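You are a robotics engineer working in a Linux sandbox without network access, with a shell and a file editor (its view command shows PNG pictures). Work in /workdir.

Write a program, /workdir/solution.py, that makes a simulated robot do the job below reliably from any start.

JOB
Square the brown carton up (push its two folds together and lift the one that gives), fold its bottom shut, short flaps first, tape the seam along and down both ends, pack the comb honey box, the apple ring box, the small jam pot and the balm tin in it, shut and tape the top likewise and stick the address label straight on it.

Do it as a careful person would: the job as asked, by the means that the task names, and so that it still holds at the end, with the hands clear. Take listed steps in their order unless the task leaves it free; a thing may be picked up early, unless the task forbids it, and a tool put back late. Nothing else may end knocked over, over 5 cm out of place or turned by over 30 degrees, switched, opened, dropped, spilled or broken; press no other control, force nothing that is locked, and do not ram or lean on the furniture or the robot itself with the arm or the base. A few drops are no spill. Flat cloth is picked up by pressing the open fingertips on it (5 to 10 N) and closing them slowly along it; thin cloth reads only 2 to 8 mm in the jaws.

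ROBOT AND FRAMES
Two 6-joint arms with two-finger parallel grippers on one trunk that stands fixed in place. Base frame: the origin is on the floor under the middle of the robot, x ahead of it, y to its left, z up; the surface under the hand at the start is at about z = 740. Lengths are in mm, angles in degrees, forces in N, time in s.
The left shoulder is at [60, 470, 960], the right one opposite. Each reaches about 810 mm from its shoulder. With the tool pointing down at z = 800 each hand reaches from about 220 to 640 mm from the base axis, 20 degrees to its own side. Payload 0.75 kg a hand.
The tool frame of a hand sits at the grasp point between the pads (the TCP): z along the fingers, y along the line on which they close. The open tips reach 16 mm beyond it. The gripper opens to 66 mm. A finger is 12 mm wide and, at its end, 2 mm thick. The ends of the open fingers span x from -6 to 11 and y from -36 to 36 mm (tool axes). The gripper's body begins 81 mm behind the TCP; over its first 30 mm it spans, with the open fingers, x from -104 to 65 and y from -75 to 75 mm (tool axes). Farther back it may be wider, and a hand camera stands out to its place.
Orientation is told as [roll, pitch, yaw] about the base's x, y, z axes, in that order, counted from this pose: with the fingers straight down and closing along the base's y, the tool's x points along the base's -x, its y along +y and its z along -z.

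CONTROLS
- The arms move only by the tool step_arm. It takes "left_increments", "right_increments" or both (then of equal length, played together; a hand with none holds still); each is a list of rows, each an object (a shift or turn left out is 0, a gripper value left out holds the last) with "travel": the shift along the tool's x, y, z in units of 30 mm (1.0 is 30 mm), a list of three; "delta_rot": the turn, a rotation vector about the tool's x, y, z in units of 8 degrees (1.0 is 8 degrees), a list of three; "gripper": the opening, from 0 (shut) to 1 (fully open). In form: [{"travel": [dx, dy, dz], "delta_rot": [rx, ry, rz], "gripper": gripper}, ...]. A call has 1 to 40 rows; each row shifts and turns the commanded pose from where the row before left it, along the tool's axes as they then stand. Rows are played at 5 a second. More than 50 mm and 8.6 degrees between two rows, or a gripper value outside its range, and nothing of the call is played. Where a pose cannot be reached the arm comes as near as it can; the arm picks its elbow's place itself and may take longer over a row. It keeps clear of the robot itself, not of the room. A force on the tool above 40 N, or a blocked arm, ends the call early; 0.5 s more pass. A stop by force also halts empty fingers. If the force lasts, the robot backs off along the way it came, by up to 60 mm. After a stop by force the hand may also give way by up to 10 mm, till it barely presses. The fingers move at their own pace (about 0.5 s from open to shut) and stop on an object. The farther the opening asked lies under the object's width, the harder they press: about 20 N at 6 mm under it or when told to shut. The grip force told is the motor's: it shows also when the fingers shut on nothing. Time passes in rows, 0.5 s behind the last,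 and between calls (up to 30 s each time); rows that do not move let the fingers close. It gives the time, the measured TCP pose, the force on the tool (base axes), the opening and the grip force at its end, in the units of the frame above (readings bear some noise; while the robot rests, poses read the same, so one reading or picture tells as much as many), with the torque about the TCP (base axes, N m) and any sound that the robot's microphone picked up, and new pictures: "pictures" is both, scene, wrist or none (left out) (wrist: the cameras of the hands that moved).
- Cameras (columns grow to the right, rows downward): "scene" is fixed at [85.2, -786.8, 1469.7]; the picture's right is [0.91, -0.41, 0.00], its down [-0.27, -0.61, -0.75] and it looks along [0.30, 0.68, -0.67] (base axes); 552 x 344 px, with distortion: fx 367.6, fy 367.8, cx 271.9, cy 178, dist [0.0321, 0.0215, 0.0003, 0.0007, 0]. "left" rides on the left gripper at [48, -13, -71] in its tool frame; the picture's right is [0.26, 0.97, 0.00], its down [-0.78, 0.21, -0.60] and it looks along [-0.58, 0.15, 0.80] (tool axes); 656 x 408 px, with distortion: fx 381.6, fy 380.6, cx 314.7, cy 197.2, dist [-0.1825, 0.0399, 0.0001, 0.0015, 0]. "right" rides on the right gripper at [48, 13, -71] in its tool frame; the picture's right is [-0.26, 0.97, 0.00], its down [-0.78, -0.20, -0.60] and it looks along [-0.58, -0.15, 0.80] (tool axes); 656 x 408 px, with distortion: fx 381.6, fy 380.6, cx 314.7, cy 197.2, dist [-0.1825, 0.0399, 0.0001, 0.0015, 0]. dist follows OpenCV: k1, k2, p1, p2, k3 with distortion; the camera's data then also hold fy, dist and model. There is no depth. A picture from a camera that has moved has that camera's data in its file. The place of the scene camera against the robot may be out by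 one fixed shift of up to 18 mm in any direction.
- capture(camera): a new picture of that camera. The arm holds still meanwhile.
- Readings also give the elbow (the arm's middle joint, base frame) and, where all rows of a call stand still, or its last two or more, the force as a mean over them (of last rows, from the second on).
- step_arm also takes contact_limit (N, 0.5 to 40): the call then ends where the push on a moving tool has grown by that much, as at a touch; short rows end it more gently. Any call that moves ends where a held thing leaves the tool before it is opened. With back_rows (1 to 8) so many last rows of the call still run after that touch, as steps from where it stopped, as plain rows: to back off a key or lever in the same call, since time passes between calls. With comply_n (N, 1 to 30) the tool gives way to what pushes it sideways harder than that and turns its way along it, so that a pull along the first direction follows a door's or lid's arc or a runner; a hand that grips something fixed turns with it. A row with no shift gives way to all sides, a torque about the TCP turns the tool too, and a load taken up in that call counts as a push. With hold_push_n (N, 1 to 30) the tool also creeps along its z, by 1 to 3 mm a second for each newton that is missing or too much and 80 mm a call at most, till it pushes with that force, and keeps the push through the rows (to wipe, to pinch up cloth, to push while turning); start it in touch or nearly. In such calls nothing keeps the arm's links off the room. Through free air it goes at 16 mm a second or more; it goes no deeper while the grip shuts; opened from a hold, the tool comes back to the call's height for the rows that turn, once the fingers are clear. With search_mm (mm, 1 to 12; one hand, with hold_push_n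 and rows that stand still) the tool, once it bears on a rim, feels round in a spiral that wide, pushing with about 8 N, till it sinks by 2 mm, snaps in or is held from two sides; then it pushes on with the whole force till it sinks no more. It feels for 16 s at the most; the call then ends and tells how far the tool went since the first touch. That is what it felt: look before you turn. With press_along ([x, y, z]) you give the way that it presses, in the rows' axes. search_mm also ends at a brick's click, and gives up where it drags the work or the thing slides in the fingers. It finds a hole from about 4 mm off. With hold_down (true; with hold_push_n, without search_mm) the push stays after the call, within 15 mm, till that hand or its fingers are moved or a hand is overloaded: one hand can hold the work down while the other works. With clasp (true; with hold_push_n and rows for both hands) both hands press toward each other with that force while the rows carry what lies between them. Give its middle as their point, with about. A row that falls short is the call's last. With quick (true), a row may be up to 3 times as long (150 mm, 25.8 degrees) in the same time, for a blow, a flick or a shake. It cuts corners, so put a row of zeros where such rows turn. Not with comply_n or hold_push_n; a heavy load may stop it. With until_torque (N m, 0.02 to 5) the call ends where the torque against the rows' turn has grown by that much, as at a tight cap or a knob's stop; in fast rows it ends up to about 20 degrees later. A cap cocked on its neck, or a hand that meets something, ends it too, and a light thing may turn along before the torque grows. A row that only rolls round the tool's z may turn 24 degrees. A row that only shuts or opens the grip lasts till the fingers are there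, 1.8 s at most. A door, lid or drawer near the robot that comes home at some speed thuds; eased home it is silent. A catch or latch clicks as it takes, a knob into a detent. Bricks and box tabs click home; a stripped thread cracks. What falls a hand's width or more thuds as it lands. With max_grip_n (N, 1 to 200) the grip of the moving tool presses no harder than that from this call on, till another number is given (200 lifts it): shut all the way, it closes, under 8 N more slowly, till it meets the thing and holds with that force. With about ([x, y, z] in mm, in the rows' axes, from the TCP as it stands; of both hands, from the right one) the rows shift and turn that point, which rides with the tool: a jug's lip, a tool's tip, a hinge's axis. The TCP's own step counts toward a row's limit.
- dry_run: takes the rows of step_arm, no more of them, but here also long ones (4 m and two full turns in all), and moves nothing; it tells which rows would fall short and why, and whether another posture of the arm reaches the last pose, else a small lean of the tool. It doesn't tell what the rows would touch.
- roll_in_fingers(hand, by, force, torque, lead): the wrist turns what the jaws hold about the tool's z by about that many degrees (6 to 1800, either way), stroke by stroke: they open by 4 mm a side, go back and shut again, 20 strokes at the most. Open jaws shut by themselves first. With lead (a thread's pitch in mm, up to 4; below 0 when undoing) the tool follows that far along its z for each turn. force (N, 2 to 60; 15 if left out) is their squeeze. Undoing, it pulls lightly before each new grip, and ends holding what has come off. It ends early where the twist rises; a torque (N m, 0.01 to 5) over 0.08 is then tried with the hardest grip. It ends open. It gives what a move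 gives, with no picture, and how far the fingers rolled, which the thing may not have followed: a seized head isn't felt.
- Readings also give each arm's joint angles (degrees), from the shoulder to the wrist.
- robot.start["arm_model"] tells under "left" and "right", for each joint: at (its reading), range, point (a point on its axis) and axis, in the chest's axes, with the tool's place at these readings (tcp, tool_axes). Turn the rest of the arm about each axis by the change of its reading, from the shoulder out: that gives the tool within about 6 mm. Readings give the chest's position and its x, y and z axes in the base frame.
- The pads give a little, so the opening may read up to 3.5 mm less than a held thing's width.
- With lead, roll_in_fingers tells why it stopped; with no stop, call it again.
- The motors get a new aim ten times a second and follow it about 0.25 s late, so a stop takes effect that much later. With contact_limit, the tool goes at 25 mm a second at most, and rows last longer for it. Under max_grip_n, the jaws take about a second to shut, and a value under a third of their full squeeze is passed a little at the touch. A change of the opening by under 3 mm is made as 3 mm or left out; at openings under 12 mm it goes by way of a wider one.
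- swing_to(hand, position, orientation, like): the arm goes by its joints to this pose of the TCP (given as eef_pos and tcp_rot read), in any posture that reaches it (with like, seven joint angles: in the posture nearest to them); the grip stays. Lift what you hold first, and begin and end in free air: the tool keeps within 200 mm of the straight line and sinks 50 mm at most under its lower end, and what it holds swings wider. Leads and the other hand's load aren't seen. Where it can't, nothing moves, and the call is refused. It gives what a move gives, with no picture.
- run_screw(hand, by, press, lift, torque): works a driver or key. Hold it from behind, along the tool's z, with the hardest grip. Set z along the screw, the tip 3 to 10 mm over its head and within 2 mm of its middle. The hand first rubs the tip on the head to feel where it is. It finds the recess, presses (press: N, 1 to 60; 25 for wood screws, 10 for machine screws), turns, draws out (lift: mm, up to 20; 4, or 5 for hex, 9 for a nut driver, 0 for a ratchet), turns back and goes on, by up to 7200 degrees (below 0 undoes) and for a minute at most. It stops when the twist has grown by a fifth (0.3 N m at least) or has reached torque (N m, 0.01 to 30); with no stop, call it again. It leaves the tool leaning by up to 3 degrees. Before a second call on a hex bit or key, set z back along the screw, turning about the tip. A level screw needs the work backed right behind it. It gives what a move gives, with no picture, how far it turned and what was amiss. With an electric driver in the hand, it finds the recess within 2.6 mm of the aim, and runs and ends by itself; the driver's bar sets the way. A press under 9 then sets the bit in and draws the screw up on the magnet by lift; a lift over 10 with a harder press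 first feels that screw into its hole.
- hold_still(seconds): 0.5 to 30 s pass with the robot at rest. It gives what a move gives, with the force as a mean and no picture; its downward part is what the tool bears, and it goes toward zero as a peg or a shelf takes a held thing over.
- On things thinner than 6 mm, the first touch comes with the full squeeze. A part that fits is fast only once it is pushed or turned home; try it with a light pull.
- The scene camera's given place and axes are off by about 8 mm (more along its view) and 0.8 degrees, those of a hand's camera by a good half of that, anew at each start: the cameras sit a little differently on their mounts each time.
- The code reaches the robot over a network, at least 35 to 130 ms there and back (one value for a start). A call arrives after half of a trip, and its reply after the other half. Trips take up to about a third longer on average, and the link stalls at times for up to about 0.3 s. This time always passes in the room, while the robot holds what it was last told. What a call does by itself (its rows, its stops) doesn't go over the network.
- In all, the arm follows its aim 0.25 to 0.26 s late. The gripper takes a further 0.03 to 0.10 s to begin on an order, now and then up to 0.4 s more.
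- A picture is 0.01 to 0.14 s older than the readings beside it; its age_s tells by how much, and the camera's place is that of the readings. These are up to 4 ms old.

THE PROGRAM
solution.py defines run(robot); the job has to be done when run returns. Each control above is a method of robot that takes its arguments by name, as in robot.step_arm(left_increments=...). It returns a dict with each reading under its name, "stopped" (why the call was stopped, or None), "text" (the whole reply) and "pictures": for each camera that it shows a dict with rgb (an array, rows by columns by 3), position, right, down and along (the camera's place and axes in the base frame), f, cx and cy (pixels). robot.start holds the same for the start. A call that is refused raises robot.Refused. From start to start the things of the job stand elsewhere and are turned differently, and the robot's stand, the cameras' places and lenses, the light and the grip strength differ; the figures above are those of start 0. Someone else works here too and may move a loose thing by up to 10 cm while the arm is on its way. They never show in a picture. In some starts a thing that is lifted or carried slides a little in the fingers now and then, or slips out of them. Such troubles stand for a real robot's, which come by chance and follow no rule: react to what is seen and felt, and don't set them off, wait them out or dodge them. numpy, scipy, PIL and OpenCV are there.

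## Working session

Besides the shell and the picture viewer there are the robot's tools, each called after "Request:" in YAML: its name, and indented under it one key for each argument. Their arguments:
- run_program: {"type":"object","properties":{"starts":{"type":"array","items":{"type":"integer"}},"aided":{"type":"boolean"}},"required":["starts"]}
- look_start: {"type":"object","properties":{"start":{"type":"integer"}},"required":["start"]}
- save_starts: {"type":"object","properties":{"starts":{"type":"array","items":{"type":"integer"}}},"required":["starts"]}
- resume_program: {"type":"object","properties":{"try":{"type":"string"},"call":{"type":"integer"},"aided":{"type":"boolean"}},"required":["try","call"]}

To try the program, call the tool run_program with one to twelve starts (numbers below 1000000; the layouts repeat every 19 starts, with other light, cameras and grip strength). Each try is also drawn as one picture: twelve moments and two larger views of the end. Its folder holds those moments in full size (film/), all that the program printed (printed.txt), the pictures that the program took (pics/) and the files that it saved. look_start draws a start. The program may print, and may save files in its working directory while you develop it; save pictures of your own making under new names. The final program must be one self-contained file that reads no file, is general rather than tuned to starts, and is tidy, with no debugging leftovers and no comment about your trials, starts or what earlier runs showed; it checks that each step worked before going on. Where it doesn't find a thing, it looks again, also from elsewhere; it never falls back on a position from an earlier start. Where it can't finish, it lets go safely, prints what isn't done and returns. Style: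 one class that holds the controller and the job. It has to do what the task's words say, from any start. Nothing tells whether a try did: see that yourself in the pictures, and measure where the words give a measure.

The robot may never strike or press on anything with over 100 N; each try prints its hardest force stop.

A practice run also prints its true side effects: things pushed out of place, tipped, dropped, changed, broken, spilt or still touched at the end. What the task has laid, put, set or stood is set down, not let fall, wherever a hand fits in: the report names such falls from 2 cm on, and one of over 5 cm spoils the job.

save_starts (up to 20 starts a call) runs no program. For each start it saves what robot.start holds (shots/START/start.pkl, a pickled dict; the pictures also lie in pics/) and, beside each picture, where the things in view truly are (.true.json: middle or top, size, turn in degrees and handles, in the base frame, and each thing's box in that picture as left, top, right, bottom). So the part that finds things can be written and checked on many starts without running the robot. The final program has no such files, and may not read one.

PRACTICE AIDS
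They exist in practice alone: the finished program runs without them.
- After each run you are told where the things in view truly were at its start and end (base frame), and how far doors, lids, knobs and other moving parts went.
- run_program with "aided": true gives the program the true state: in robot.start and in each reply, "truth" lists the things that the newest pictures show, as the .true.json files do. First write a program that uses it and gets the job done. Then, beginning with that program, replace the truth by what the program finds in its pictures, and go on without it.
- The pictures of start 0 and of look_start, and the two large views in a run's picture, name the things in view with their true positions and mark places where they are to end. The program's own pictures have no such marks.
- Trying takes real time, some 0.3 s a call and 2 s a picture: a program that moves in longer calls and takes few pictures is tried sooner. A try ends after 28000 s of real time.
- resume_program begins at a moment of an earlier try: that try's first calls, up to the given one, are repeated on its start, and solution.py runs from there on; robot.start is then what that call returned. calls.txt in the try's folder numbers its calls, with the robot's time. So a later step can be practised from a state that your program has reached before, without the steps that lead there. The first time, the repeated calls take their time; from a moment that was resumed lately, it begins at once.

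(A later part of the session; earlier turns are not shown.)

View /workdir/v/m.png

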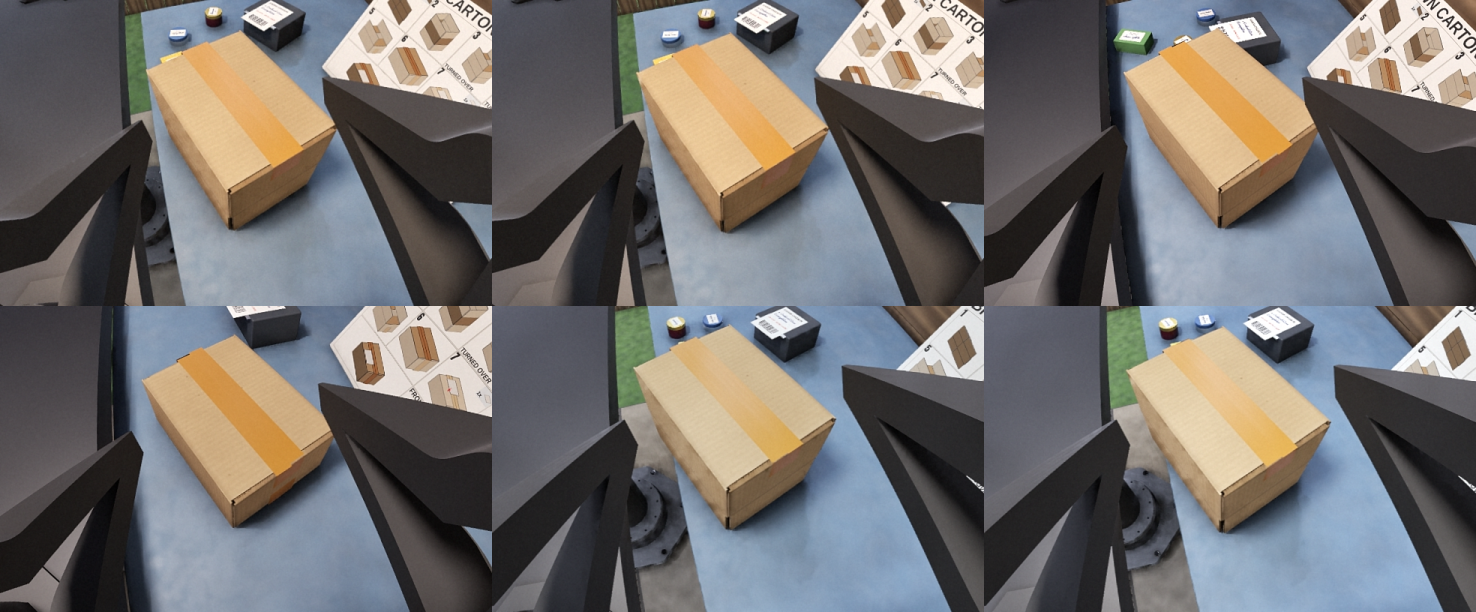

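```bash
cd /workdir; wc -l src/*.py; cat src/a_head.py src/b_motion.py
```

```text
   202 src/a_head.py
   189 src/b_motion.py
    94 src/c_camera.py
   201 src/d_fit.py
   172 src/e_room.py
   217 src/e_survey.py
    92 src/f_open.py
    84 src/g_stand.py
    60 src/h_flaps.py
   167 src/i_tape.py
    60 src/j_turn.py
   178 src/k_pack.py
    63 src/l_label.py
    74 src/m_job.py
     4 src/z_tail.py
  1857 total
"""Square a carton up, tape its bottom, pack it, tape its top and label it.

Lengths are in mm and angles in degrees. Poses are true poses in the base frame: the errors of the joint
readings and of the camera mounts are measured on the flat carton first and taken out from then on.
"""
import copy
import itertools
import re
from types import SimpleNamespace

import cv2
import numpy as np
from scipy.spatial.transform import Rotation

HANDS = ('left', 'right')
X, Y, Z = np.eye(3)
TABLE = 740.
OPEN = 66.
WORK_PLACE, WORK_YAW = (375., -203.), -69.
LYING_PLACES, LYING_YAW = ((405., -213.), (405., -240.), (380., -250.), (425., -240.)), -80.
LENGTH, WIDTH, FLAP, CARD = 240., 170., 85., 4.
JOINT_RANGE = np.array([[-175, 175], [-104, 70], [2, 178], [-175, 175], [-105, 126], [-175, 175]])
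SURVEY = {
    'left': [(39, 21, 55, 11, 113, 28), (40, 10, 89, 18, 94, 23), (23, 47, 66, 79, 89, 50), (35, -7, 129, 95, 52, 33),
             (71, 18, 94, -15, 22, 146), (69, 22, 78, -18, 66, -21), (48, 15, 94, 5, 30, -105), (29, 33, 78, 45, 59, -151),
             (43, 19, 68, 37, 85, 87), (23, 22, 63, 34, 79, 83), (9, 11, 77, 29, 82, 82), (16, -12, 104, 32, 88, 82)],
    'right': [(24, 7, 76, 13, 113, 12), (-5, 3, 92, -11, 105, -19), (-50, 8, 128, 55, 96, 49), (13, 24, 88, 33, 80, 124),
              (40, -3, 106, 2, 91, 9), (-2, 26, 86, 25, 103, -68), (27, 2, 111, 5, 55, -143), (-42, -12, 138, 32, 73, -136),
              (-46, -6, 97, 22, 108, 44), (-38, 22, 60, 26, 112, 44), (-10, 18, 66, 27, 113, 41), (16, 31, 39, 16, 107, 32)]}
REST = {'left': (45, -5, 90, 0, 80, 0), 'right': (20, -12, 92, 0, 85, 0)}
JOINT_WEIGHT = np.array([1, 1, .8, .4, .5, .25])
GRIPPER_BALLS = [(0, -54, -94, 25), (0, 54, -94, 25), (0, 0, -105, 34), (40, 0, -95, 28), (-80, 0, -106, 29),
                 (-42, 0, -118, 26), (0, 0, -150, 38), (0, 0, -200, 42)]
TOOL_DOWN = np.diag([-1., 1., -1.])
TOOL_IN_WRIST = np.array([[0, 0, 1.], [0, 1, 0], [-1, 0, 0]])
GOODS = {'comb honey box': (85, 56, 30), 'apple ring box': (88, 52, 36), 'small jam pot': (48, 48, 39), 'balm tin': (54, 54, 26)}
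LABEL, LABEL_TOP = (114., 76.), 815.
COLOURS = {
    'white': lambda tone: ramp(np.abs(tone.warm + .01), .11, .06) * ramp(np.abs(tone.green), .06, .03) * ramp(tone.light, 140, 180),
    'grey': lambda tone: ramp(np.abs(tone.warm + .04), .13, .08) * ramp(tone.light, 165, 130),
    'tinted': lambda tone: 1 - COLOURS['white'](tone),
    'yellow': lambda tone: ramp(tone.warm, .04, .12) * ramp(tone.green, .02, .045),
    'green': lambda tone: ramp(tone.green, .04, .09) * ramp(tone.warm, .2, .12),
    'blue': lambda tone: ramp(tone.warm, -.16, -.24),
    'red': lambda tone: ramp(tone.green, -.06, -.14),
    'orange': lambda tone: ramp(tone.warm, .3, .4) * ramp(tone.green, -.1, -.05),
    'table': lambda tone: ramp(tone.warm, -.04, -.09) * ramp(tone.warm, -.28, -.22) * ramp(np.abs(tone.green), .06, .03)}
NEAR_AREA, FAR_AREA = ((480, -200), (300, 680)), ((660, -200), (180, 400))
PATTERNS = {
    'comb honey box': ([(30, 'white', (0, 0, 26, 17), None), (30, 'yellow', (0, 0, 42.5, 28), (0, 0, 27, 18)),
                        (30, 'table', (0, 0, 58, 44), (0, 0, 43, 29))], (0, 180), NEAR_AREA),
    'apple ring box': ([(36, 'white', (0, 0, 29, 17), None), (36, 'green', (0, 0, 44, 26), (0, 0, 30, 18)),
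                        (36, 'table', (0, 0, 60, 42), (0, 0, 45, 27))], (0, 180), NEAR_AREA),
    'small jam pot': ([(39, 'white', (0, 0, 19, 12), None), (39, 'yellow', (0, 0, 24, 24, 24), (0, 0, 19, 13)),
                       (39, 'table', (0, 0, 40, 40, 40), (0, 0, 25, 25, 25))], (0, 180), NEAR_AREA),
    'balm tin': ([(26, 'white', (0, 0, 20, 13), None), (26, 'blue', (0, 0, 27, 27, 27), (0, 0, 21, 14)),
                  (26, 'table', (0, 0, 43, 43, 43), (0, 0, 28, 28, 28))], (0, 180), NEAR_AREA),
    'tape gun': ([(58, 'red', (37, 10, 37, 37, 37), None), (54, 'orange', (37, 10, 55, 55, 55), (37, 10, 39, 39, 39)),
                  (44, 'red', (-92, -17, 61, 13), None), (40, 'table', (-102, -17, 66, 30), (-92, -17, 62, 14))], (-180, 180), NEAR_AREA),
    'label feeder': ([(75, 'white', (0, 0, 57, 38), None), (75, 'grey', (26, 0, 52, 56), (0, 0, 58, 39)),
                      (75, 'tinted', (0, 0, 65, 46), (0, 0, 57, 38))], (-88, 90), NEAR_AREA),
    'leaflet': ([(12, 'white', (16, 0, 16, 205), None), (12, 'table', (-16, 0, 16, 205), None),
                 (12, 'table', (5, 0, 20, 245), (5, 0, 21, 213))], (-56, 60), FAR_AREA)}
ROLLER = np.array([141.5, -50.5, 0])
GUN_BALLS = [(38, 33, 0, 38), (14, 12, 0, 38), (62, 12, 0, 38), (38, -18, 0, 38), (92, -22, 0, 35), (120, -38, 0, 32), (141, -50, 0, 28),
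             (-70, -17, 0, 20), (-105, -17, 0, 20), (-140, -17, 0, 20)]
GUN_GRIP = np.array([-51.5, -17, -5]), TOOL_DOWN @ Rotation.from_euler('y', -36, degrees=True).as_matrix()


def vec(*values):
    return np.array(values, float)


def unit(v):
    return np.asarray(v, float) / np.linalg.norm(v)


def cos(degrees):
    return np.cos(np.radians(degrees))


def sin(degrees):
    return np.sin(np.radians(degrees))


def turn(axis, degrees):
    """Rotation matrix about a unit axis."""
    return cv2.Rodrigues(np.asarray(axis, float) * np.radians(degrees))[0]


def turn_vector(rotation):
    return np.degrees(Rotation.from_matrix(rotation).as_rotvec())


def frame(z, x=None, y=None):
    """Axes with the given z and an x or y as near to the given one as can be."""
    z = unit(z)
    y = unit(np.cross(z, np.cross(y, z) if x is None else x))
    return np.column_stack([np.cross(y, z), y, z])


def wrap(degrees, period=360.):
    return (degrees + period / 2) % period - period / 2


def shoulder(hand):
    return vec(60, 470 if hand == 'left' else -470, 960)


def elbow(hand, q):
    return shoulder(hand) + turn(Z, q[0] * (-1 if hand == 'left' else 1)) @ turn(Y, q[1]) @ vec(59.5, 0, 300)


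def forward(hand, q):
    """Tool position and axes for six joint angles."""
    side = -1 if hand == 'left' else 1
    lower = turn(Z, side * q[0]) @ turn(Y, q[1] + q[2] - 90)
    wrist = lower @ turn(X, side * q[3]) @ turn(Y, q[4]) @ turn(X, side * q[5])
    return elbow(hand, q) + 300 * lower[:, 0] + 200 * wrist[:, 0], wrist @ TOOL_IN_WRIST


def inverse(hand, position, axes, like=None):
    """Joint angles for a tool pose, in the posture nearest to like; None beyond reach."""
    side = -1 if hand == 'left' else 1
    wrist = position - 200 * axes[:, 2] - shoulder(hand)
    out, span, upper = np.hypot(*wrist[:2]), np.linalg.norm(wrist), np.hypot(59.5, 300)
    if span > upper + 299:
        return None
    heading = np.degrees(np.arctan2(wrist[1], wrist[0]))
    lean = np.arctan2(out, wrist[2]) - np.arccos((upper ** 2 + span ** 2 - 300 ** 2) / (2 * upper * span))
    dip = np.degrees(np.arctan2(upper * np.cos(lean) - wrist[2], out - upper * np.sin(lean)))
    lift = np.degrees(lean - np.arctan2(59.5, 300))
    m = (turn(Z, heading) @ turn(Y, dip)).T @ axes @ TOOL_IN_WRIST.T
    roll, bend, spin = np.degrees([np.arctan2(m[1, 0], -m[2, 0]), np.arccos(np.clip(m[0, 0], -1, 1)),
                                   np.arctan2(m[0, 1], m[0, 2])])
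    arm = side * heading, lift, dip + 90 - lift
    postures = [vec(*arm, side * roll, bend, side * spin),
                vec(*arm, wrap(side * roll + 180), -bend, wrap(side * spin + 180))]
    return postures[0] if like is None else min(postures, key=lambda q: np.abs(q - like).sum())


def joint_margin(q):
    return -np.inf if q is None else np.minimum(q - JOINT_RANGE[:, 0], JOINT_RANGE[:, 1] - q).min()


def ramp(value, none, full):
    """From 0 to 1 as the value goes from none to full."""
    return np.clip((value - none) / (full - none), 0, 1)


def beyond(points, x, y, half_length, half_width, rounding=0.):
    """How far points lie outside a flat box with round corners; below zero inside it."""
    over = np.abs(points - (x, y)) - (half_length - rounding, half_width - rounding)
    return np.linalg.norm(np.maximum(over, 0), axis=-1) + np.minimum(over.max(axis=-1), 0) - rounding


def block(xs, ys, zs):
    """The corners of a box."""
    return np.array([(x, y, z) for x in xs for y in ys for z in zs], float)


def blend(first, second, share):
    """Axes that lie part of the way between two others."""
    return first @ turn(turn_vector(first.T @ second), share)


def pointing(heading, pitch, roll=0.):
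    """Tool axes that point along a heading and dip by pitch; without roll the jaws lie level and the camera hangs below."""
    return turn(Z, heading) @ turn(Y, pitch) @ TOOL_IN_WRIST @ turn(Z, roll)


def ski(point, normal, heading, opening, overlap):
    """The pose that lays the fingers' flat side on a point, facing against normal, with the ends overlap past it."""
    along = turn(Z, heading) @ X
    axes = frame(along - Z * (along @ normal) / normal[2], x=-normal) @ turn(Y, 11.5)
    return tip(point, axes, opening, (8 + .2 * overlap, 0, 17 - overlap))


def tip(point, axes, opening=None, at=(3, 0, 17)):
    """The pose that puts a spot of the tool, by default the fingers' ends, at a point."""
    return point - axes @ vec(*at), axes, opening


class CartonJob:
    """The controller of both arms and the job that they do."""

    def __init__(self, robot):
        self.robot = robot
        self.reading = dict(robot.start)
        self.offset = {hand: np.zeros(6) for hand in HANDS}
        self.mount_error = {name: np.zeros(6) for name in HANDS + ('scene',)}
        self.balance = {name: np.ones(3) for name in self.mount_error}
        self.stand = self.boxes([block((-300, 150), (-620, 620), (700, 805)), block((-160, -40), (-60, 60), (800, 1800))])
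        self.load = {hand: [] for hand in HANDS}
        self.mount, self.things, self.places = {}, {}, {}
        self.carton = self.table = self.gun_home = self.label_grip = self.in_hand = self.style = self.rehearsal = None
        self.aim, self.goal, self.drift, self.trim = {}, {}, {}, {}
        for hand in HANDS:
            self.restart_aim(hand)
            position, axes = self.read_pose(hand)
            picture = robot.start['pictures'][hand]
            self.mount[hand] = axes.T @ (picture['position'] - position), axes.T @ self.picture_axes(picture)

    # ---------------------------------------------------------------- moving the arms

    def read_pose(self, hand):
        axes = Rotation.from_euler('xyz', self.reading[hand + '_tcp_rot'], degrees=True).as_matrix() @ TOOL_DOWN
        return vec(*self.reading[hand + '_eef_pos']), axes

    def read_joints(self, hand):
        rounded = vec(*self.reading[hand + '_joint angles'])[[0, 1, 3, 4, 5, 6]]
        fine = inverse(hand, *self.read_pose(hand), rounded)
        return rounded if fine is None or np.abs(fine - rounded).max() > .2 else (fine + rounded) / 2

    def pose(self, hand):
        """Where the tool truly is."""
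        return forward(hand, self.read_joints(hand) + self.offset[hand])

    def goal_pose(self, hand):
        return forward(hand, self.goal[hand] + self.offset[hand])

    def force(self, hand):
        return vec(*self.reading[hand + '_ft_force'])

    def opening(self, hand):
        return self.reading[hand + '_grip_width']

    def restart_aim(self, hand):
        """The robot's commanded pose is the measured one, as it is after a stop."""
        self.aim[hand] = self.read_pose(hand)
        self.goal[hand] = self.read_joints(hand)
        self.drift[hand] = np.zeros(6)
        self.trim[hand] = np.zeros(6)

    def anchor(self, hand):
        """Tell the arm to stay where it is."""
        self.restart_aim(hand)
        self.command(hand, *forward(hand, self.goal[hand] + self.lead(hand, self.goal[hand], 0)))

    def command(self, hand, position, axes):
        """Give an arm its commanded pose as an absolute one, so that it is known again after a stop."""
        angles = Rotation.from_matrix(axes @ TOOL_DOWN).as_euler('xyz', degrees=True)
        try:
            self.reading.update(self.robot.swing_to(hand=hand, position=position.tolist(), orientation=angles.tolist(),
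                                                    like=self.reading[hand + '_joint angles']))
            self.aim[hand] = position, axes
        except self.robot.Refused:
            self.restart_aim(hand)

    def lead(self, hand, q, drift):
        """How far the command has to be ahead of the joints to make up for their sag and friction."""
        position, axes = forward(hand, q)
        reach = np.hypot(*(position - 130 * axes[:, 2] - shoulder(hand))[:2])
        ahead = vec(.17, .2 + .0019 * reach, .42, .28, .26, .25) * drift - vec(0, .0026 * reach, .55, -.1, -.1, 0)
        if hand == 'right' and self.in_hand:
            weight = (30 * X - self.in_hand[0]) @ self.in_hand[1]
            heights = [(p + r @ weight)[2] for p, r in (forward(hand, q + nudge) for nudge in np.eye(6))]
            ahead += vec(0, .06, .05, .27, .2, .2) * (heights - (position + axes @ weight)[2])
        return ahead

    def play(self, tracks, pictures='none', **options):
        """Play rows of (joint goal, opening) for one or both hands, leading sag and friction. True if not stopped."""
        if self.rehearsal:
            return self.rehearse_rows(tracks)
        aims = {hand: [] for hand in tracks}
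        for hand, track in tracks.items():
            goal, drift, trim = self.goal[hand], self.drift[hand], self.trim[hand]
            for q, opening in track:
                drift = np.clip(drift + (q - goal) / .25, -1, 1)
                trim = trim * np.exp(-np.abs(q - goal).max() / 25)
                goal = q
                aims[hand].append((*forward(hand, q + trim + self.lead(hand, q, drift)), opening, (goal, drift, trim)))
        rows = []
        last = {hand: self.aim[hand] for hand in tracks}
        for step in zip(*aims.values()):
            step = dict(zip(aims, step))
            shift = {hand: step[hand][0] - last[hand][0] for hand in step}
            swing = {hand: turn_vector(last[hand][1].T @ step[hand][1]) for hand in step}
            parts = int(max(max(np.linalg.norm(shift[hand]) / 49, np.linalg.norm(swing[hand]) / 8.5) for hand in step)) + 1
            for _ in range(parts):
                rows.append({})
                for hand, (_, _, opening, state) in step.items():
                    position, axes = last[hand]
                    row = {'travel': (axes.T @ shift[hand] / parts / 30).tolist(), 'delta_rot': (swing[hand] / parts / 8).tolist()}
                    if opening is not None:
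                        row['gripper'] = float(opening / OPEN)
                    last[hand] = position + shift[hand] / parts, axes @ turn(swing[hand], 1 / parts)
                    rows[-1][hand] = row, last[hand], state
        while rows:
            increments = {hand + '_increments': [row[hand][0] for row in rows[:40]] for hand in tracks}
            self.reading.update(self.robot.step_arm(pictures='none' if rows[40:] else pictures, **increments, **options))
            slipped = re.search(r'row (\d+).*held thing', self.reading['stopped'] or '')
            if not slipped and (self.reading['stopped'] or 'out of reach' in self.reading['text']):
                for hand in HANDS if self.reading['stopped'] else tracks:
                    self.anchor(hand)
                return False
            played = max(1, min(int(slipped[1]) if slipped else 40, len(rows)))
            for hand in tracks:
                _, self.aim[hand], (self.goal[hand], self.drift[hand], self.trim[hand]) = rows[played - 1][hand]
            for hand in HANDS if slipped else ():
                self.command(hand, *self.aim[hand])
            rows = rows[played:]
        return True

    def eased(self, hand, track, rest):
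        """A track that slows down before its end and then rests."""
        before, (last, opening) = track[-2][0] if len(track) > 1 else self.goal[hand], track[-1]
        return track[:-1] + [(before + share * (last - before), opening) for share in (.6, .88)] + track[-1:] * (1 + rest)

    def move(self, left=None, right=None, speed=150., spin=36., rest=0, **options):
        """Move in straight lines through waypoints (position, axes[, opening]); both hands keep in step."""
        ways = {hand: way if isinstance(way, list) else [way] for hand, way in zip(HANDS, (left, right)) if way is not None}
        tracks = {hand: [] for hand in ways}
        here = {hand: self.goal_pose(hand) for hand in ways}
        for index in range(max(map(len, ways.values()))):
            legs = {}
            for hand, way in ways.items():
                position, axes, opening = (*way[min(index, len(way) - 1)], None)[:3]
                position = here[hand][0] if position is None else position
                axes = here[hand][1] if axes is None else axes
                legs[hand] = position - here[hand][0], turn_vector(here[hand][1].T @ axes), opening
            count = int(5 * max(max(np.linalg.norm(shift) / speed, np.linalg.norm(swing) / spin)
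                                for shift, swing, _ in legs.values()) - 1e-6) + 1
            for hand, (shift, swing, opening) in legs.items():
                position, axes = here[hand]
                for share in np.arange(1, count + 1) / count:
                    here[hand] = position + share * shift, axes @ turn(swing, share)
                    before = (tracks[hand][-1][0] if tracks[hand] else self.goal[hand]) + self.offset[hand]
                    q = inverse(hand, *here[hand], before)
                    if joint_margin(q) < 0 or np.abs(q - before).max() > 70:
                        raise RuntimeError(f'the {hand} arm cannot reach {here[hand][0].round()}')
                    tracks[hand].append((q - self.offset[hand], opening))
        return self.play({hand: self.eased(hand, track, rest) for hand, track in tracks.items()}, **options)

    def move_both(self, pairs, **options):
        return self.move(*map(list, zip(*pairs)), **options)

    def shift(self, hand, by, opening=None, **options):
        return self.move(**{hand: (self.goal_pose(hand)[0] + by, None, opening)}, **options)

    def grip(self, hand, opening, **options):
        return self.play({hand: [(self.goal[hand], opening)] * 5}, **options)

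    def move_joints(self, left=None, right=None, opening=None, rest=0, speed=220., **options):
        """Move by the joints through lists of true joint angles."""
        ways = {hand: np.atleast_2d(way) - self.offset[hand] for hand, way in zip(HANDS, (left, right)) if way is not None}
        tracks = {hand: [] for hand in ways}
        here = {hand: self.goal[hand] for hand in ways}
        for index in range(max(map(len, ways.values()))):
            legs = {hand: way[min(index, len(way) - 1)] - here[hand] for hand, way in ways.items()}
            count = 1
            for hand, leg in legs.items():
                poses = [forward(hand, here[hand] + leg * share) for share in np.linspace(0, 1, 11)]
                for (p0, r0), (p1, r1) in zip(poses, poses[1:]):
                    count = max(count, int(50 * np.linalg.norm(p1 - p0) / speed) + 1,
                                int(50 * np.linalg.norm(turn_vector(r0.T @ r1)) / 40) + 1, int(np.abs(leg).max() / 14) + 1)
            for hand, leg in legs.items():
                tracks[hand] += [(here[hand] + leg * share, opening) for share in np.arange(1, count + 1) / count]
                here[hand] = here[hand] + leg
        return self.play({hand: self.eased(hand, track, rest) for hand, track in tracks.items()}, **options)

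    def feel_down(self, *hands):
        """Lower the finger ends in small steps till they rest on something. Gives the height at which each hand feels it."""
        def height(hand):
            position, axes = self.goal_pose(hand) if self.rehearsal else self.pose(hand)
            return (position + block((-2, 8), vec(-1, 1) * (self.opening(hand) / 2 + 2), [17]) @ axes.T)[:, 2].min()

        if self.rehearsal:
            return [height(hand) - 9 for hand in hands]
        lags, going = dict.fromkeys(hands, 0.), hands
        for _ in range(12):
            before = {hand: height(hand) for hand in going}
            if going:
                self.move(**{hand: (self.goal_pose(hand)[0] - 2.5 * Z, None) for hand in going}, rest=1)
            lags = {hand: lags[hand] + 2.5 - (before[hand] - height(hand)) for hand in going}
            going = [hand for hand in going if lags[hand] < 3 or before[hand] - height(hand) > 1.2]
        return [height(hand) for hand in hands]

    def settle(self, *hands, tolerance=1.5):
        """Trim the commands till the tools rest within tolerance of their goals."""
        for _ in range(3):
            off = [hand for hand in hands if np.linalg.norm(self.pose(hand)[0] - self.goal_pose(hand)[0]) > tolerance]
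            if not off or self.rehearsal:
                return
            for hand in off:
                error = self.goal[hand] - self.read_joints(hand)
                error[np.abs(error) < vec(.08, .08, .1, .3, .3, .6)] = 0
                sliding = self.drift[hand] * np.sign(error) > .9
                self.trim[hand] = self.trim[hand] + .8 * error * sliding
                self.drift[hand] = np.where(error == 0, self.drift[hand], np.sign(error))
            self.play({hand: [(self.goal[hand], None)] * 3 for hand in off})
```

```bash
cd /workdir; cat src/c_camera.py src/d_fit.py
```

```text
    # ---------------------------------------------------------------- cameras

    @staticmethod
    def picture_axes(picture):
        u, _, vt = np.linalg.svd(np.column_stack([picture['right'], picture['down'], picture['along']]))
        return u @ vt

    def look(self, *names):
        """New shots from the named cameras, with the arms at rest."""
        hands = [name for name in names if name in HANDS]
        if hands:
            self.play({hand: [(self.goal[hand], None)] for hand in hands}, pictures='both' if 'scene' in names else 'wrist')
        else:
            self.reading.update(self.robot.capture(camera='scene'))
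        return [self.shot(name) for name in names]

    def shot(self, name):
        """The newest picture of a camera, with what is needed to place it."""
        return self.develop(name, self.reading['pictures'][name], {hand: self.read_joints(hand) for hand in HANDS},
                            {hand: self.opening(hand) for hand in HANDS})

    def develop(self, name, picture, joints, openings):
        """Take the lens distortion out of a picture."""
        height, width = picture['rgb'].shape[:2]
        size = (width, height) if name == 'scene' else (width + 100, height + 60)
        shot = SimpleNamespace(name=name, joints=joints, openings=openings, focal=picture['f'], middle=vec(*size) / 2,
                               given=(vec(*picture['position']), self.picture_axes(picture)))
        lens = np.array([[picture['f'], 0, picture['cx']], [0, picture['fy'], picture['cy']], [0, 0, 1]])
        pinhole = np.array([[shot.focal, 0, shot.middle[0]], [0, shot.focal, shot.middle[1]], [0, 0, 1]])
        columns, rows = cv2.initUndistortRectifyMap(lens, vec(*picture['dist']), None, pinhole, size, cv2.CV_32FC1)
        shot.inside = (columns > 1) & (columns < width - 2) & (rows > 1) & (rows < height - 2)
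        shot.raw = cv2.GaussianBlur(cv2.remap(picture['rgb'].astype(np.uint8), columns, rows, cv2.INTER_LINEAR), (0, 0), .6)
        shot.seen = self.unhidden(self.place(shot))
        return shot

    def tones(self, shot, pixels=None):
        """How light, warm and green a shot is, all over or at some pixels, without the camera's colour cast."""
        rgb = shot.raw if pixels is None else self.sample(shot.raw, pixels)
        red, green, blue = cv2.split(rgb * self.balance[shot.name].astype(np.float32))
        return SimpleNamespace(light=(red + green + blue) / 3, redness=red - blue, warm=(red - blue) / (red + blue + 20),
                               green=(2 * green - red - blue) / (2 * green + red + blue + 40))

    def balance_colours(self, shots):
        """Set a camera's gains so that the table, the bluest large area before the robot, always has the same hue."""
        grid = np.stack(np.meshgrid(np.arange(260, 560, 6.), np.arange(-550, 300, 6.), [TABLE]), axis=-1)[:, :, 0]
        colours = np.vstack([self.sample(shot.raw, self.project(shot, grid))[self.sample(shot.seen, self.project(shot, grid)) > .99]
                             for shot in shots])
        colours = colours[(colours.mean(axis=1) > 50) & (colours.max(axis=1) < 250)]
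        if len(colours) > 300:
            colours = colours[np.argsort(colours[:, 0] / colours[:, 2])]
            table = np.median(colours[len(colours) // 20:len(colours) // 3], axis=0)
            self.balance[shots[0].name] = np.clip(vec(.87, 1, 1.14) * table[1] / table, .85, 1.15)

    def place(self, shot):
        """Give a shot its camera's true place."""
        error = self.mount_error[shot.name]
        if shot.name == 'scene':
            shot.eye, shot.axes = shot.given[0] + error[:3], turn(error[3:], 1) @ shot.given[1]
        else:
            position, axes = forward(shot.name, shot.joints[shot.name] + self.offset[shot.name])
            shot.eye = position + axes @ (self.mount[shot.name][0] + error[:3])
            shot.axes = axes @ turn(error[3:], 1) @ self.mount[shot.name][1]
        return shot

    @staticmethod
    def project(shot, points):
        local = (points - shot.eye) @ shot.axes
        return shot.middle + shot.focal * local[..., :2] / np.maximum(local[..., 2:], 5)

    @staticmethod
    def on_plane(shot, pixels, point, normal=Z):
        """Where the rays through these pixels meet a plane."""
        flat = (np.asarray(pixels, float) - shot.middle) / shot.focal
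        rays = np.concatenate([flat, np.ones_like(flat[..., :1])], axis=-1) @ shot.axes.T
        return shot.eye + rays * ((point - shot.eye) @ normal / (rays @ normal))[..., None]

    @staticmethod
    def sample(image, pixels):
        pixels = pixels.astype(np.float32)
        return cv2.remap(image.astype(np.float32), pixels[..., 0], pixels[..., 1], cv2.INTER_LINEAR)

    def outline(self, shot, solids):
        """The pixels that convex solids cover."""
        mask = np.zeros(shot.inside.shape, np.uint8)
        for solid in solids:
            depth = (solid - shot.eye) @ shot.axes[:, 2] - 12
            front, behind = solid[depth > 0], solid[depth <= 0]
            if len(front):
                share = depth[depth > 0, None] / (depth[depth > 0, None] - depth[None, depth <= 0])
                cut = (front[:, None] + share[..., None] * (behind[None] - front[:, None])).reshape(-1, 3)
                pixels = self.project(shot, np.vstack([front, cut]))
                cv2.fillConvexPoly(mask, cv2.convexHull(np.round(pixels * 4).astype(np.int32)), 1, shift=2)
        return mask

    # ---------------------------------------------------------------- fitting shapes to pictures

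    def hand_solids(self, hand, joints, opening):
        """The two fingers and the body of a gripper."""
        position, axes = forward(hand, joints + self.offset[hand])
        finger = np.vstack([block((-3, 8), (0, 2), [18.5]), block((-26, 21), (0, 30), [-45]), block((-26, 21), (0, 30), [-66])])
        solids = [(finger + Y * opening / 2) * (1, side, 1) for side in (-1, 1)]
        solids += [block((-27, 27), (-76, 76), (-66, -100)), block((-104, 65), (-32, 32), (-70, -140)), block((-32, 32), (-32, 32), (-100, -240))]
        return [position + solid @ axes.T for solid in solids]

    def link_solids(self, hand, joints):
        """The upper arm and the forearm."""
        q = joints + self.offset[hand]
        position, axes = forward(hand, q)
        ends = shoulder(hand), elbow(hand, q), position - 200 * axes[:, 2]
        return [a + block((-34, 34), (-34, 34), (-30, np.linalg.norm(b - a) + 30)) @ frame(b - a, x=vec(1, .1, .01)).T for a, b in zip(ends, ends[1:])]

    def unhidden(self, shot, margin=9):
        """The pixels of a shot that no arm covers."""
        solids = []
        for hand in HANDS:
            parts = self.hand_solids(hand, shot.joints[hand], shot.openings[hand])
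            solids += parts[:2] if hand == shot.name else parts + self.link_solids(hand, shot.joints[hand])
        hidden = self.outline(shot, solids)
        return shot.inside & (cv2.distanceTransform(1 - hidden, cv2.DIST_L2, 3) > (3 if shot.name == 'scene' else margin))

    def rim_samples(self, shot, solids, spacing):
        """Spots along the joint outline of convex solids, as pairs of corners, shares between them and outward normals."""
        covered = self.outline(shot, solids)
        spots, base = [], 0
        for solid in solids:
            pixels = self.project(shot, solid)
            depth = (solid - shot.eye) @ shot.axes[:, 2]
            ring = cv2.convexHull(pixels.astype(np.float32), returnPoints=False).ravel()
            for a, b in zip(ring, np.roll(ring, -1)):
                along = pixels[b] - pixels[a]
                length = np.linalg.norm(along)
                if length > 2 and min(depth[a], depth[b]) > 20:
                    count = int(min(length, 600) / spacing) + 1
                    spots += [(base + a, base + b, (i + .5) / count, along[1] / length, -along[0] / length) for i in range(count)]
            base += len(solid)
        spots = np.array(spots).reshape(-1, 5)
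        if not len(spots):
            return spots
        outside = self.spot_pixels(shot, np.vstack(solids), spots) + 3.5 * spots[:, 3:]
        return spots[(self.sample(1 - covered, outside[None])[0] > .9)]

    def spot_pixels(self, shot, corners, spots):
        first, second = corners[spots[:, 0].astype(int)], corners[spots[:, 1].astype(int)]
        return self.project(shot, first + spots[:, 2:3] * (second - first))

    def match_rim(self, shot, solids, paint, reach, spacing=9.):
        """Find, along the normals of the outline, where the painted region truly ends."""
        inner, outer, contrast = paint
        spots = self.rim_samples(shot, solids, spacing)
        if not len(spots):
            return spots, np.zeros((0, 2)), 0
        pixels = self.spot_pixels(shot, np.vstack(solids), spots)
        steps = np.arange(-reach - 4, reach + 4.1, .5)
        line = pixels[:, None] + steps[:, None] * spots[:, None, 3:]
        inner, outer, contrast, seen = (self.sample(image, line) for image in (inner, outer, contrast, shot.seen))

        def shifted(rows, by):
            return rows[:, 8 + by:rows.shape[1] - 8 + by]

        strength = np.abs(shifted(contrast, -2) - shifted(contrast, 2))
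        fits = (shifted(inner, -7) > .5) & (shifted(outer, 7) > .5) & (np.minimum(shifted(seen, -8), shifted(seen, 8)) > .99)
        best = np.argmax(strength * fits * np.exp(-.5 * (steps[8:-8] / reach) ** 2), axis=1)
        index = np.arange(len(spots))
        best = np.clip(best, 1, strength.shape[1] - 2)
        before, peak, after = (strength[index, best + k] for k in (-1, 0, 1))
        found = steps[8:-8][best] + .5 * np.clip(.5 * (before - after) / np.minimum(before - 2 * peak + after, -1e-6), -1, 1)
        good = fits[index, best] & (peak > 6)
        return spots[good], (pixels + found[:, None] * spots[:, 3:])[good], int((seen[:, len(steps) // 2] > .99).sum())

    def fit(self, shots, build, start, spread, paint, reaches=(20, 10, 5, 3), spacing=9.):
        """Adjust the numbers of a shape till its outline lies on the edges in the shots.

        build turns the numbers into solids; spread tells how far each may stray from start. Gives the numbers,
        the count of outline spots that agree and the count of those in view.
        """
        numbers, start, spread = np.array(start, float), np.array(start, float), np.array(spread, float)
        paints = [paint(shot) for shot in shots]
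        agree = in_view = 0
        for reach in reaches:
            solids = build(numbers)
            matches = [self.match_rim(shot, solids, colours, reach, spacing) for shot, colours in zip(shots, paints)]
            in_view = sum(count for _, _, count in matches)

            def misses(values):
                corners = np.vstack(build(values))
                return np.concatenate([((self.spot_pixels(shot, corners, spots) - pixels) * spots[:, 3:]).sum(axis=1)
                                       for shot, (spots, pixels, _) in zip(shots, matches)])

            miss = misses(numbers)
            slopes = np.column_stack([(misses(numbers + .01 * nudge) - miss) / .01 for nudge in np.eye(len(numbers))])
            step = np.zeros(len(numbers))
            for scale in (reach / 2, reach / 3, reach / 5, reach / 6, reach / 6):
                weight = 1 / (1 + ((miss + slopes @ step) / max(scale, .7)) ** 2) / max(2, reach / 2) ** 2
                step = -np.linalg.solve(slopes.T @ (slopes * weight[:, None]) + np.diag(spread ** -2),
                                        slopes.T @ (weight * miss) + (numbers - start) / spread ** 2)
            numbers += step
            agree = int((np.abs(miss + slopes @ step) < 2).sum())
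        build(numbers)
        return numbers, agree, in_view

    # ---------------------------------------------------------------- the carton's shape

    @staticmethod
    def carton_solids(middle, axes, square, flaps):
        """Walls and flaps. The carton's x runs left to right, y bottom to top, z from its front wall to its back wall.

        flaps holds the bottom's and the top's angles in the order front, right, back, left.
        """
        side = WIDTH * vec(cos(square), 0, sin(square))
        left, right = -(LENGTH * X + side) / 2, (LENGTH * X - side) / 2
        ring = [left, right, right + side, left + side, left]
        solids = []
        for wall, (a, b) in enumerate(zip(ring, ring[1:])):
            half, along = np.linalg.norm(b - a) / 2, unit(b - a)
            out = vec(along[2], 0, -along[0])
            height = 47. if wall % 2 else 51.
            centre = (a + b + CARD * out) / 2
            solids.append(centre + block((-half, half), (-height, height), (-CARD / 2, CARD / 2)) @ [along, Y, out])
            for end, angle in zip((-Y, Y), np.radians(flaps[:, wall])):
                away, face = end * np.cos(angle) - out * np.sin(angle), out * np.cos(angle) + end * np.sin(angle)
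                solids.append(centre + height * end + block((3 - half, half - 3), (0, FLAP), (-CARD / 2, CARD / 2)) @ [along, away, face])
        return [middle + solid @ axes.T for solid in solids]

    def card_on_table(self, shot):
        tone = self.tones(shot)
        return (tone.warm > .11) & (tone.warm < .55), tone.warm < -.07, tone.redness

    def card_on_anything(self, shot):
        tone = self.tones(shot)
        return (tone.warm > .11) & (tone.warm < .55), tone.warm < .07, tone.redness

    def find_flat_carton(self, shots):
        """A rough place and turn of the flat carton: where the most card and the least table fall inside its outline."""
        xs, ys = np.arange(0, 900, 6.), np.arange(-800, 500, 6.)
        grid = np.stack(np.meshgrid(xs, ys, [TABLE + 10], indexing='ij'), axis=-1)[:, :, 0]
        votes, weights = 0., 0.
        for shot in shots:
            card, table, _ = self.card_on_table(shot)
            pixels = self.project(shot, grid)
            nearness = (400 / np.linalg.norm(grid - shot.eye, axis=2)) ** 2 * ((grid - shot.eye) @ shot.axes[:, 2] > 50)
            votes = votes + nearness * self.sample((card * 1. - table) * shot.seen, pixels)
            weights = weights + nearness * self.sample((card | table) * shot.seen, pixels)
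        votes = (votes / (weights + .3)).astype(np.float32)
        cells = np.stack(np.meshgrid(*[np.arange(-50, 51) * 6.] * 2, indexing='ij'), axis=-1)
        best = -np.inf, None
        for yaw in range(-170, -9, 3):
            out = beyond(cells @ turn(Z, yaw)[:2, :2], 0, 0, (LENGTH + WIDTH) / 2, 135)
            score = cv2.filter2D(votes, -1, ((out < 0) - .7 * ((out >= 0) & (out < 35))).astype(np.float32), borderType=cv2.BORDER_CONSTANT)
            i, j = np.unravel_index(score.argmax(), score.shape)
            if score[i, j] > best[0]:
                best = score[i, j], vec(*(vec(xs[i], ys[j]) - turn(Z, yaw)[:2, 0] * WIDTH / 2), yaw)
        return best[1]

    def fit_mount(self, shots):
        """Place a hand camera on its gripper by the outline of the open fingers, which is the same in all its shots."""
        hand, fingers = shots[0].name, SimpleNamespace(**vars(shots[0]))
        fingers.light = np.sort([shot.raw.max(axis=2) for shot in shots], axis=0)[-2]
        rows, columns = np.indices(fingers.light.shape)
        fingers.seen = fingers.inside & (rows < 330) & (np.abs(columns - fingers.middle[0]) < 255)
        tip = np.vstack([block((-2, 7.9), (0, 1.8), [17]), block((-17.7, 16.9), (4.2, 20.5), [-27])]) + Y * OPEN / 2

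        def build(error):
            fingers.eye, fingers.axes = self.mount[hand][0] + error[:3], turn(error[3:], 1) @ self.mount[hand][1]
            return [tip, tip * (1, -1, 1)]

        error, agree, in_view = self.fit([fingers], build, np.zeros(6), [5] * 3 + [.3] * 3,
                                         lambda shot: (shot.light < 125, shot.light > 135, shot.light), (45, 30, 18, 12, 8, 5, 3), 3.)
        return (error, [.8] * 3 + [.4] * 3) if agree > .6 * in_view else (np.zeros(6), [4.] * 3 + [.4] * 3)

    def calibrate(self, shots):
        """Fit the joint offsets and camera mounts together with the flat carton. Gives its place, or None."""
        def build(numbers):
            for index, hand in enumerate(HANDS):
                self.offset[hand], self.mount_error[hand] = numbers[3 + 12 * index:][:12].reshape(2, 6).copy()
            self.mount_error['scene'] = numbers[27:].copy()
            for shot in shots:
                self.place(shot)
            return self.carton_solids(**vars(self.lying(*numbers[:3], 2)))

        start, spread = [], [100, 100, 20]
        for name in self.balance:
            own = [shot for shot in shots if shot.name == name]
            self.balance_colours(own)
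            if name in HANDS:
                self.mount_error[name], doubt = self.fit_mount(own)
                start += [0] * 6 + list(self.mount_error[name])
                spread += [2.] * 6 + doubt
        for shot in shots:
            shot.seen = self.unhidden(self.place(shot))
        start = np.r_[self.find_flat_carton(shots), start, np.zeros(6)]
        numbers, agree, in_view = self.fit(shots, build, start, spread + [12.] * 3 + [.8] * 3, self.card_on_table,
                                           (60, 45, 30, 20, 12, 8, 5, 3, 3))
        self.quality = agree, in_view
        return numbers[:3] if agree > 400 and agree > .5 * in_view else None
```

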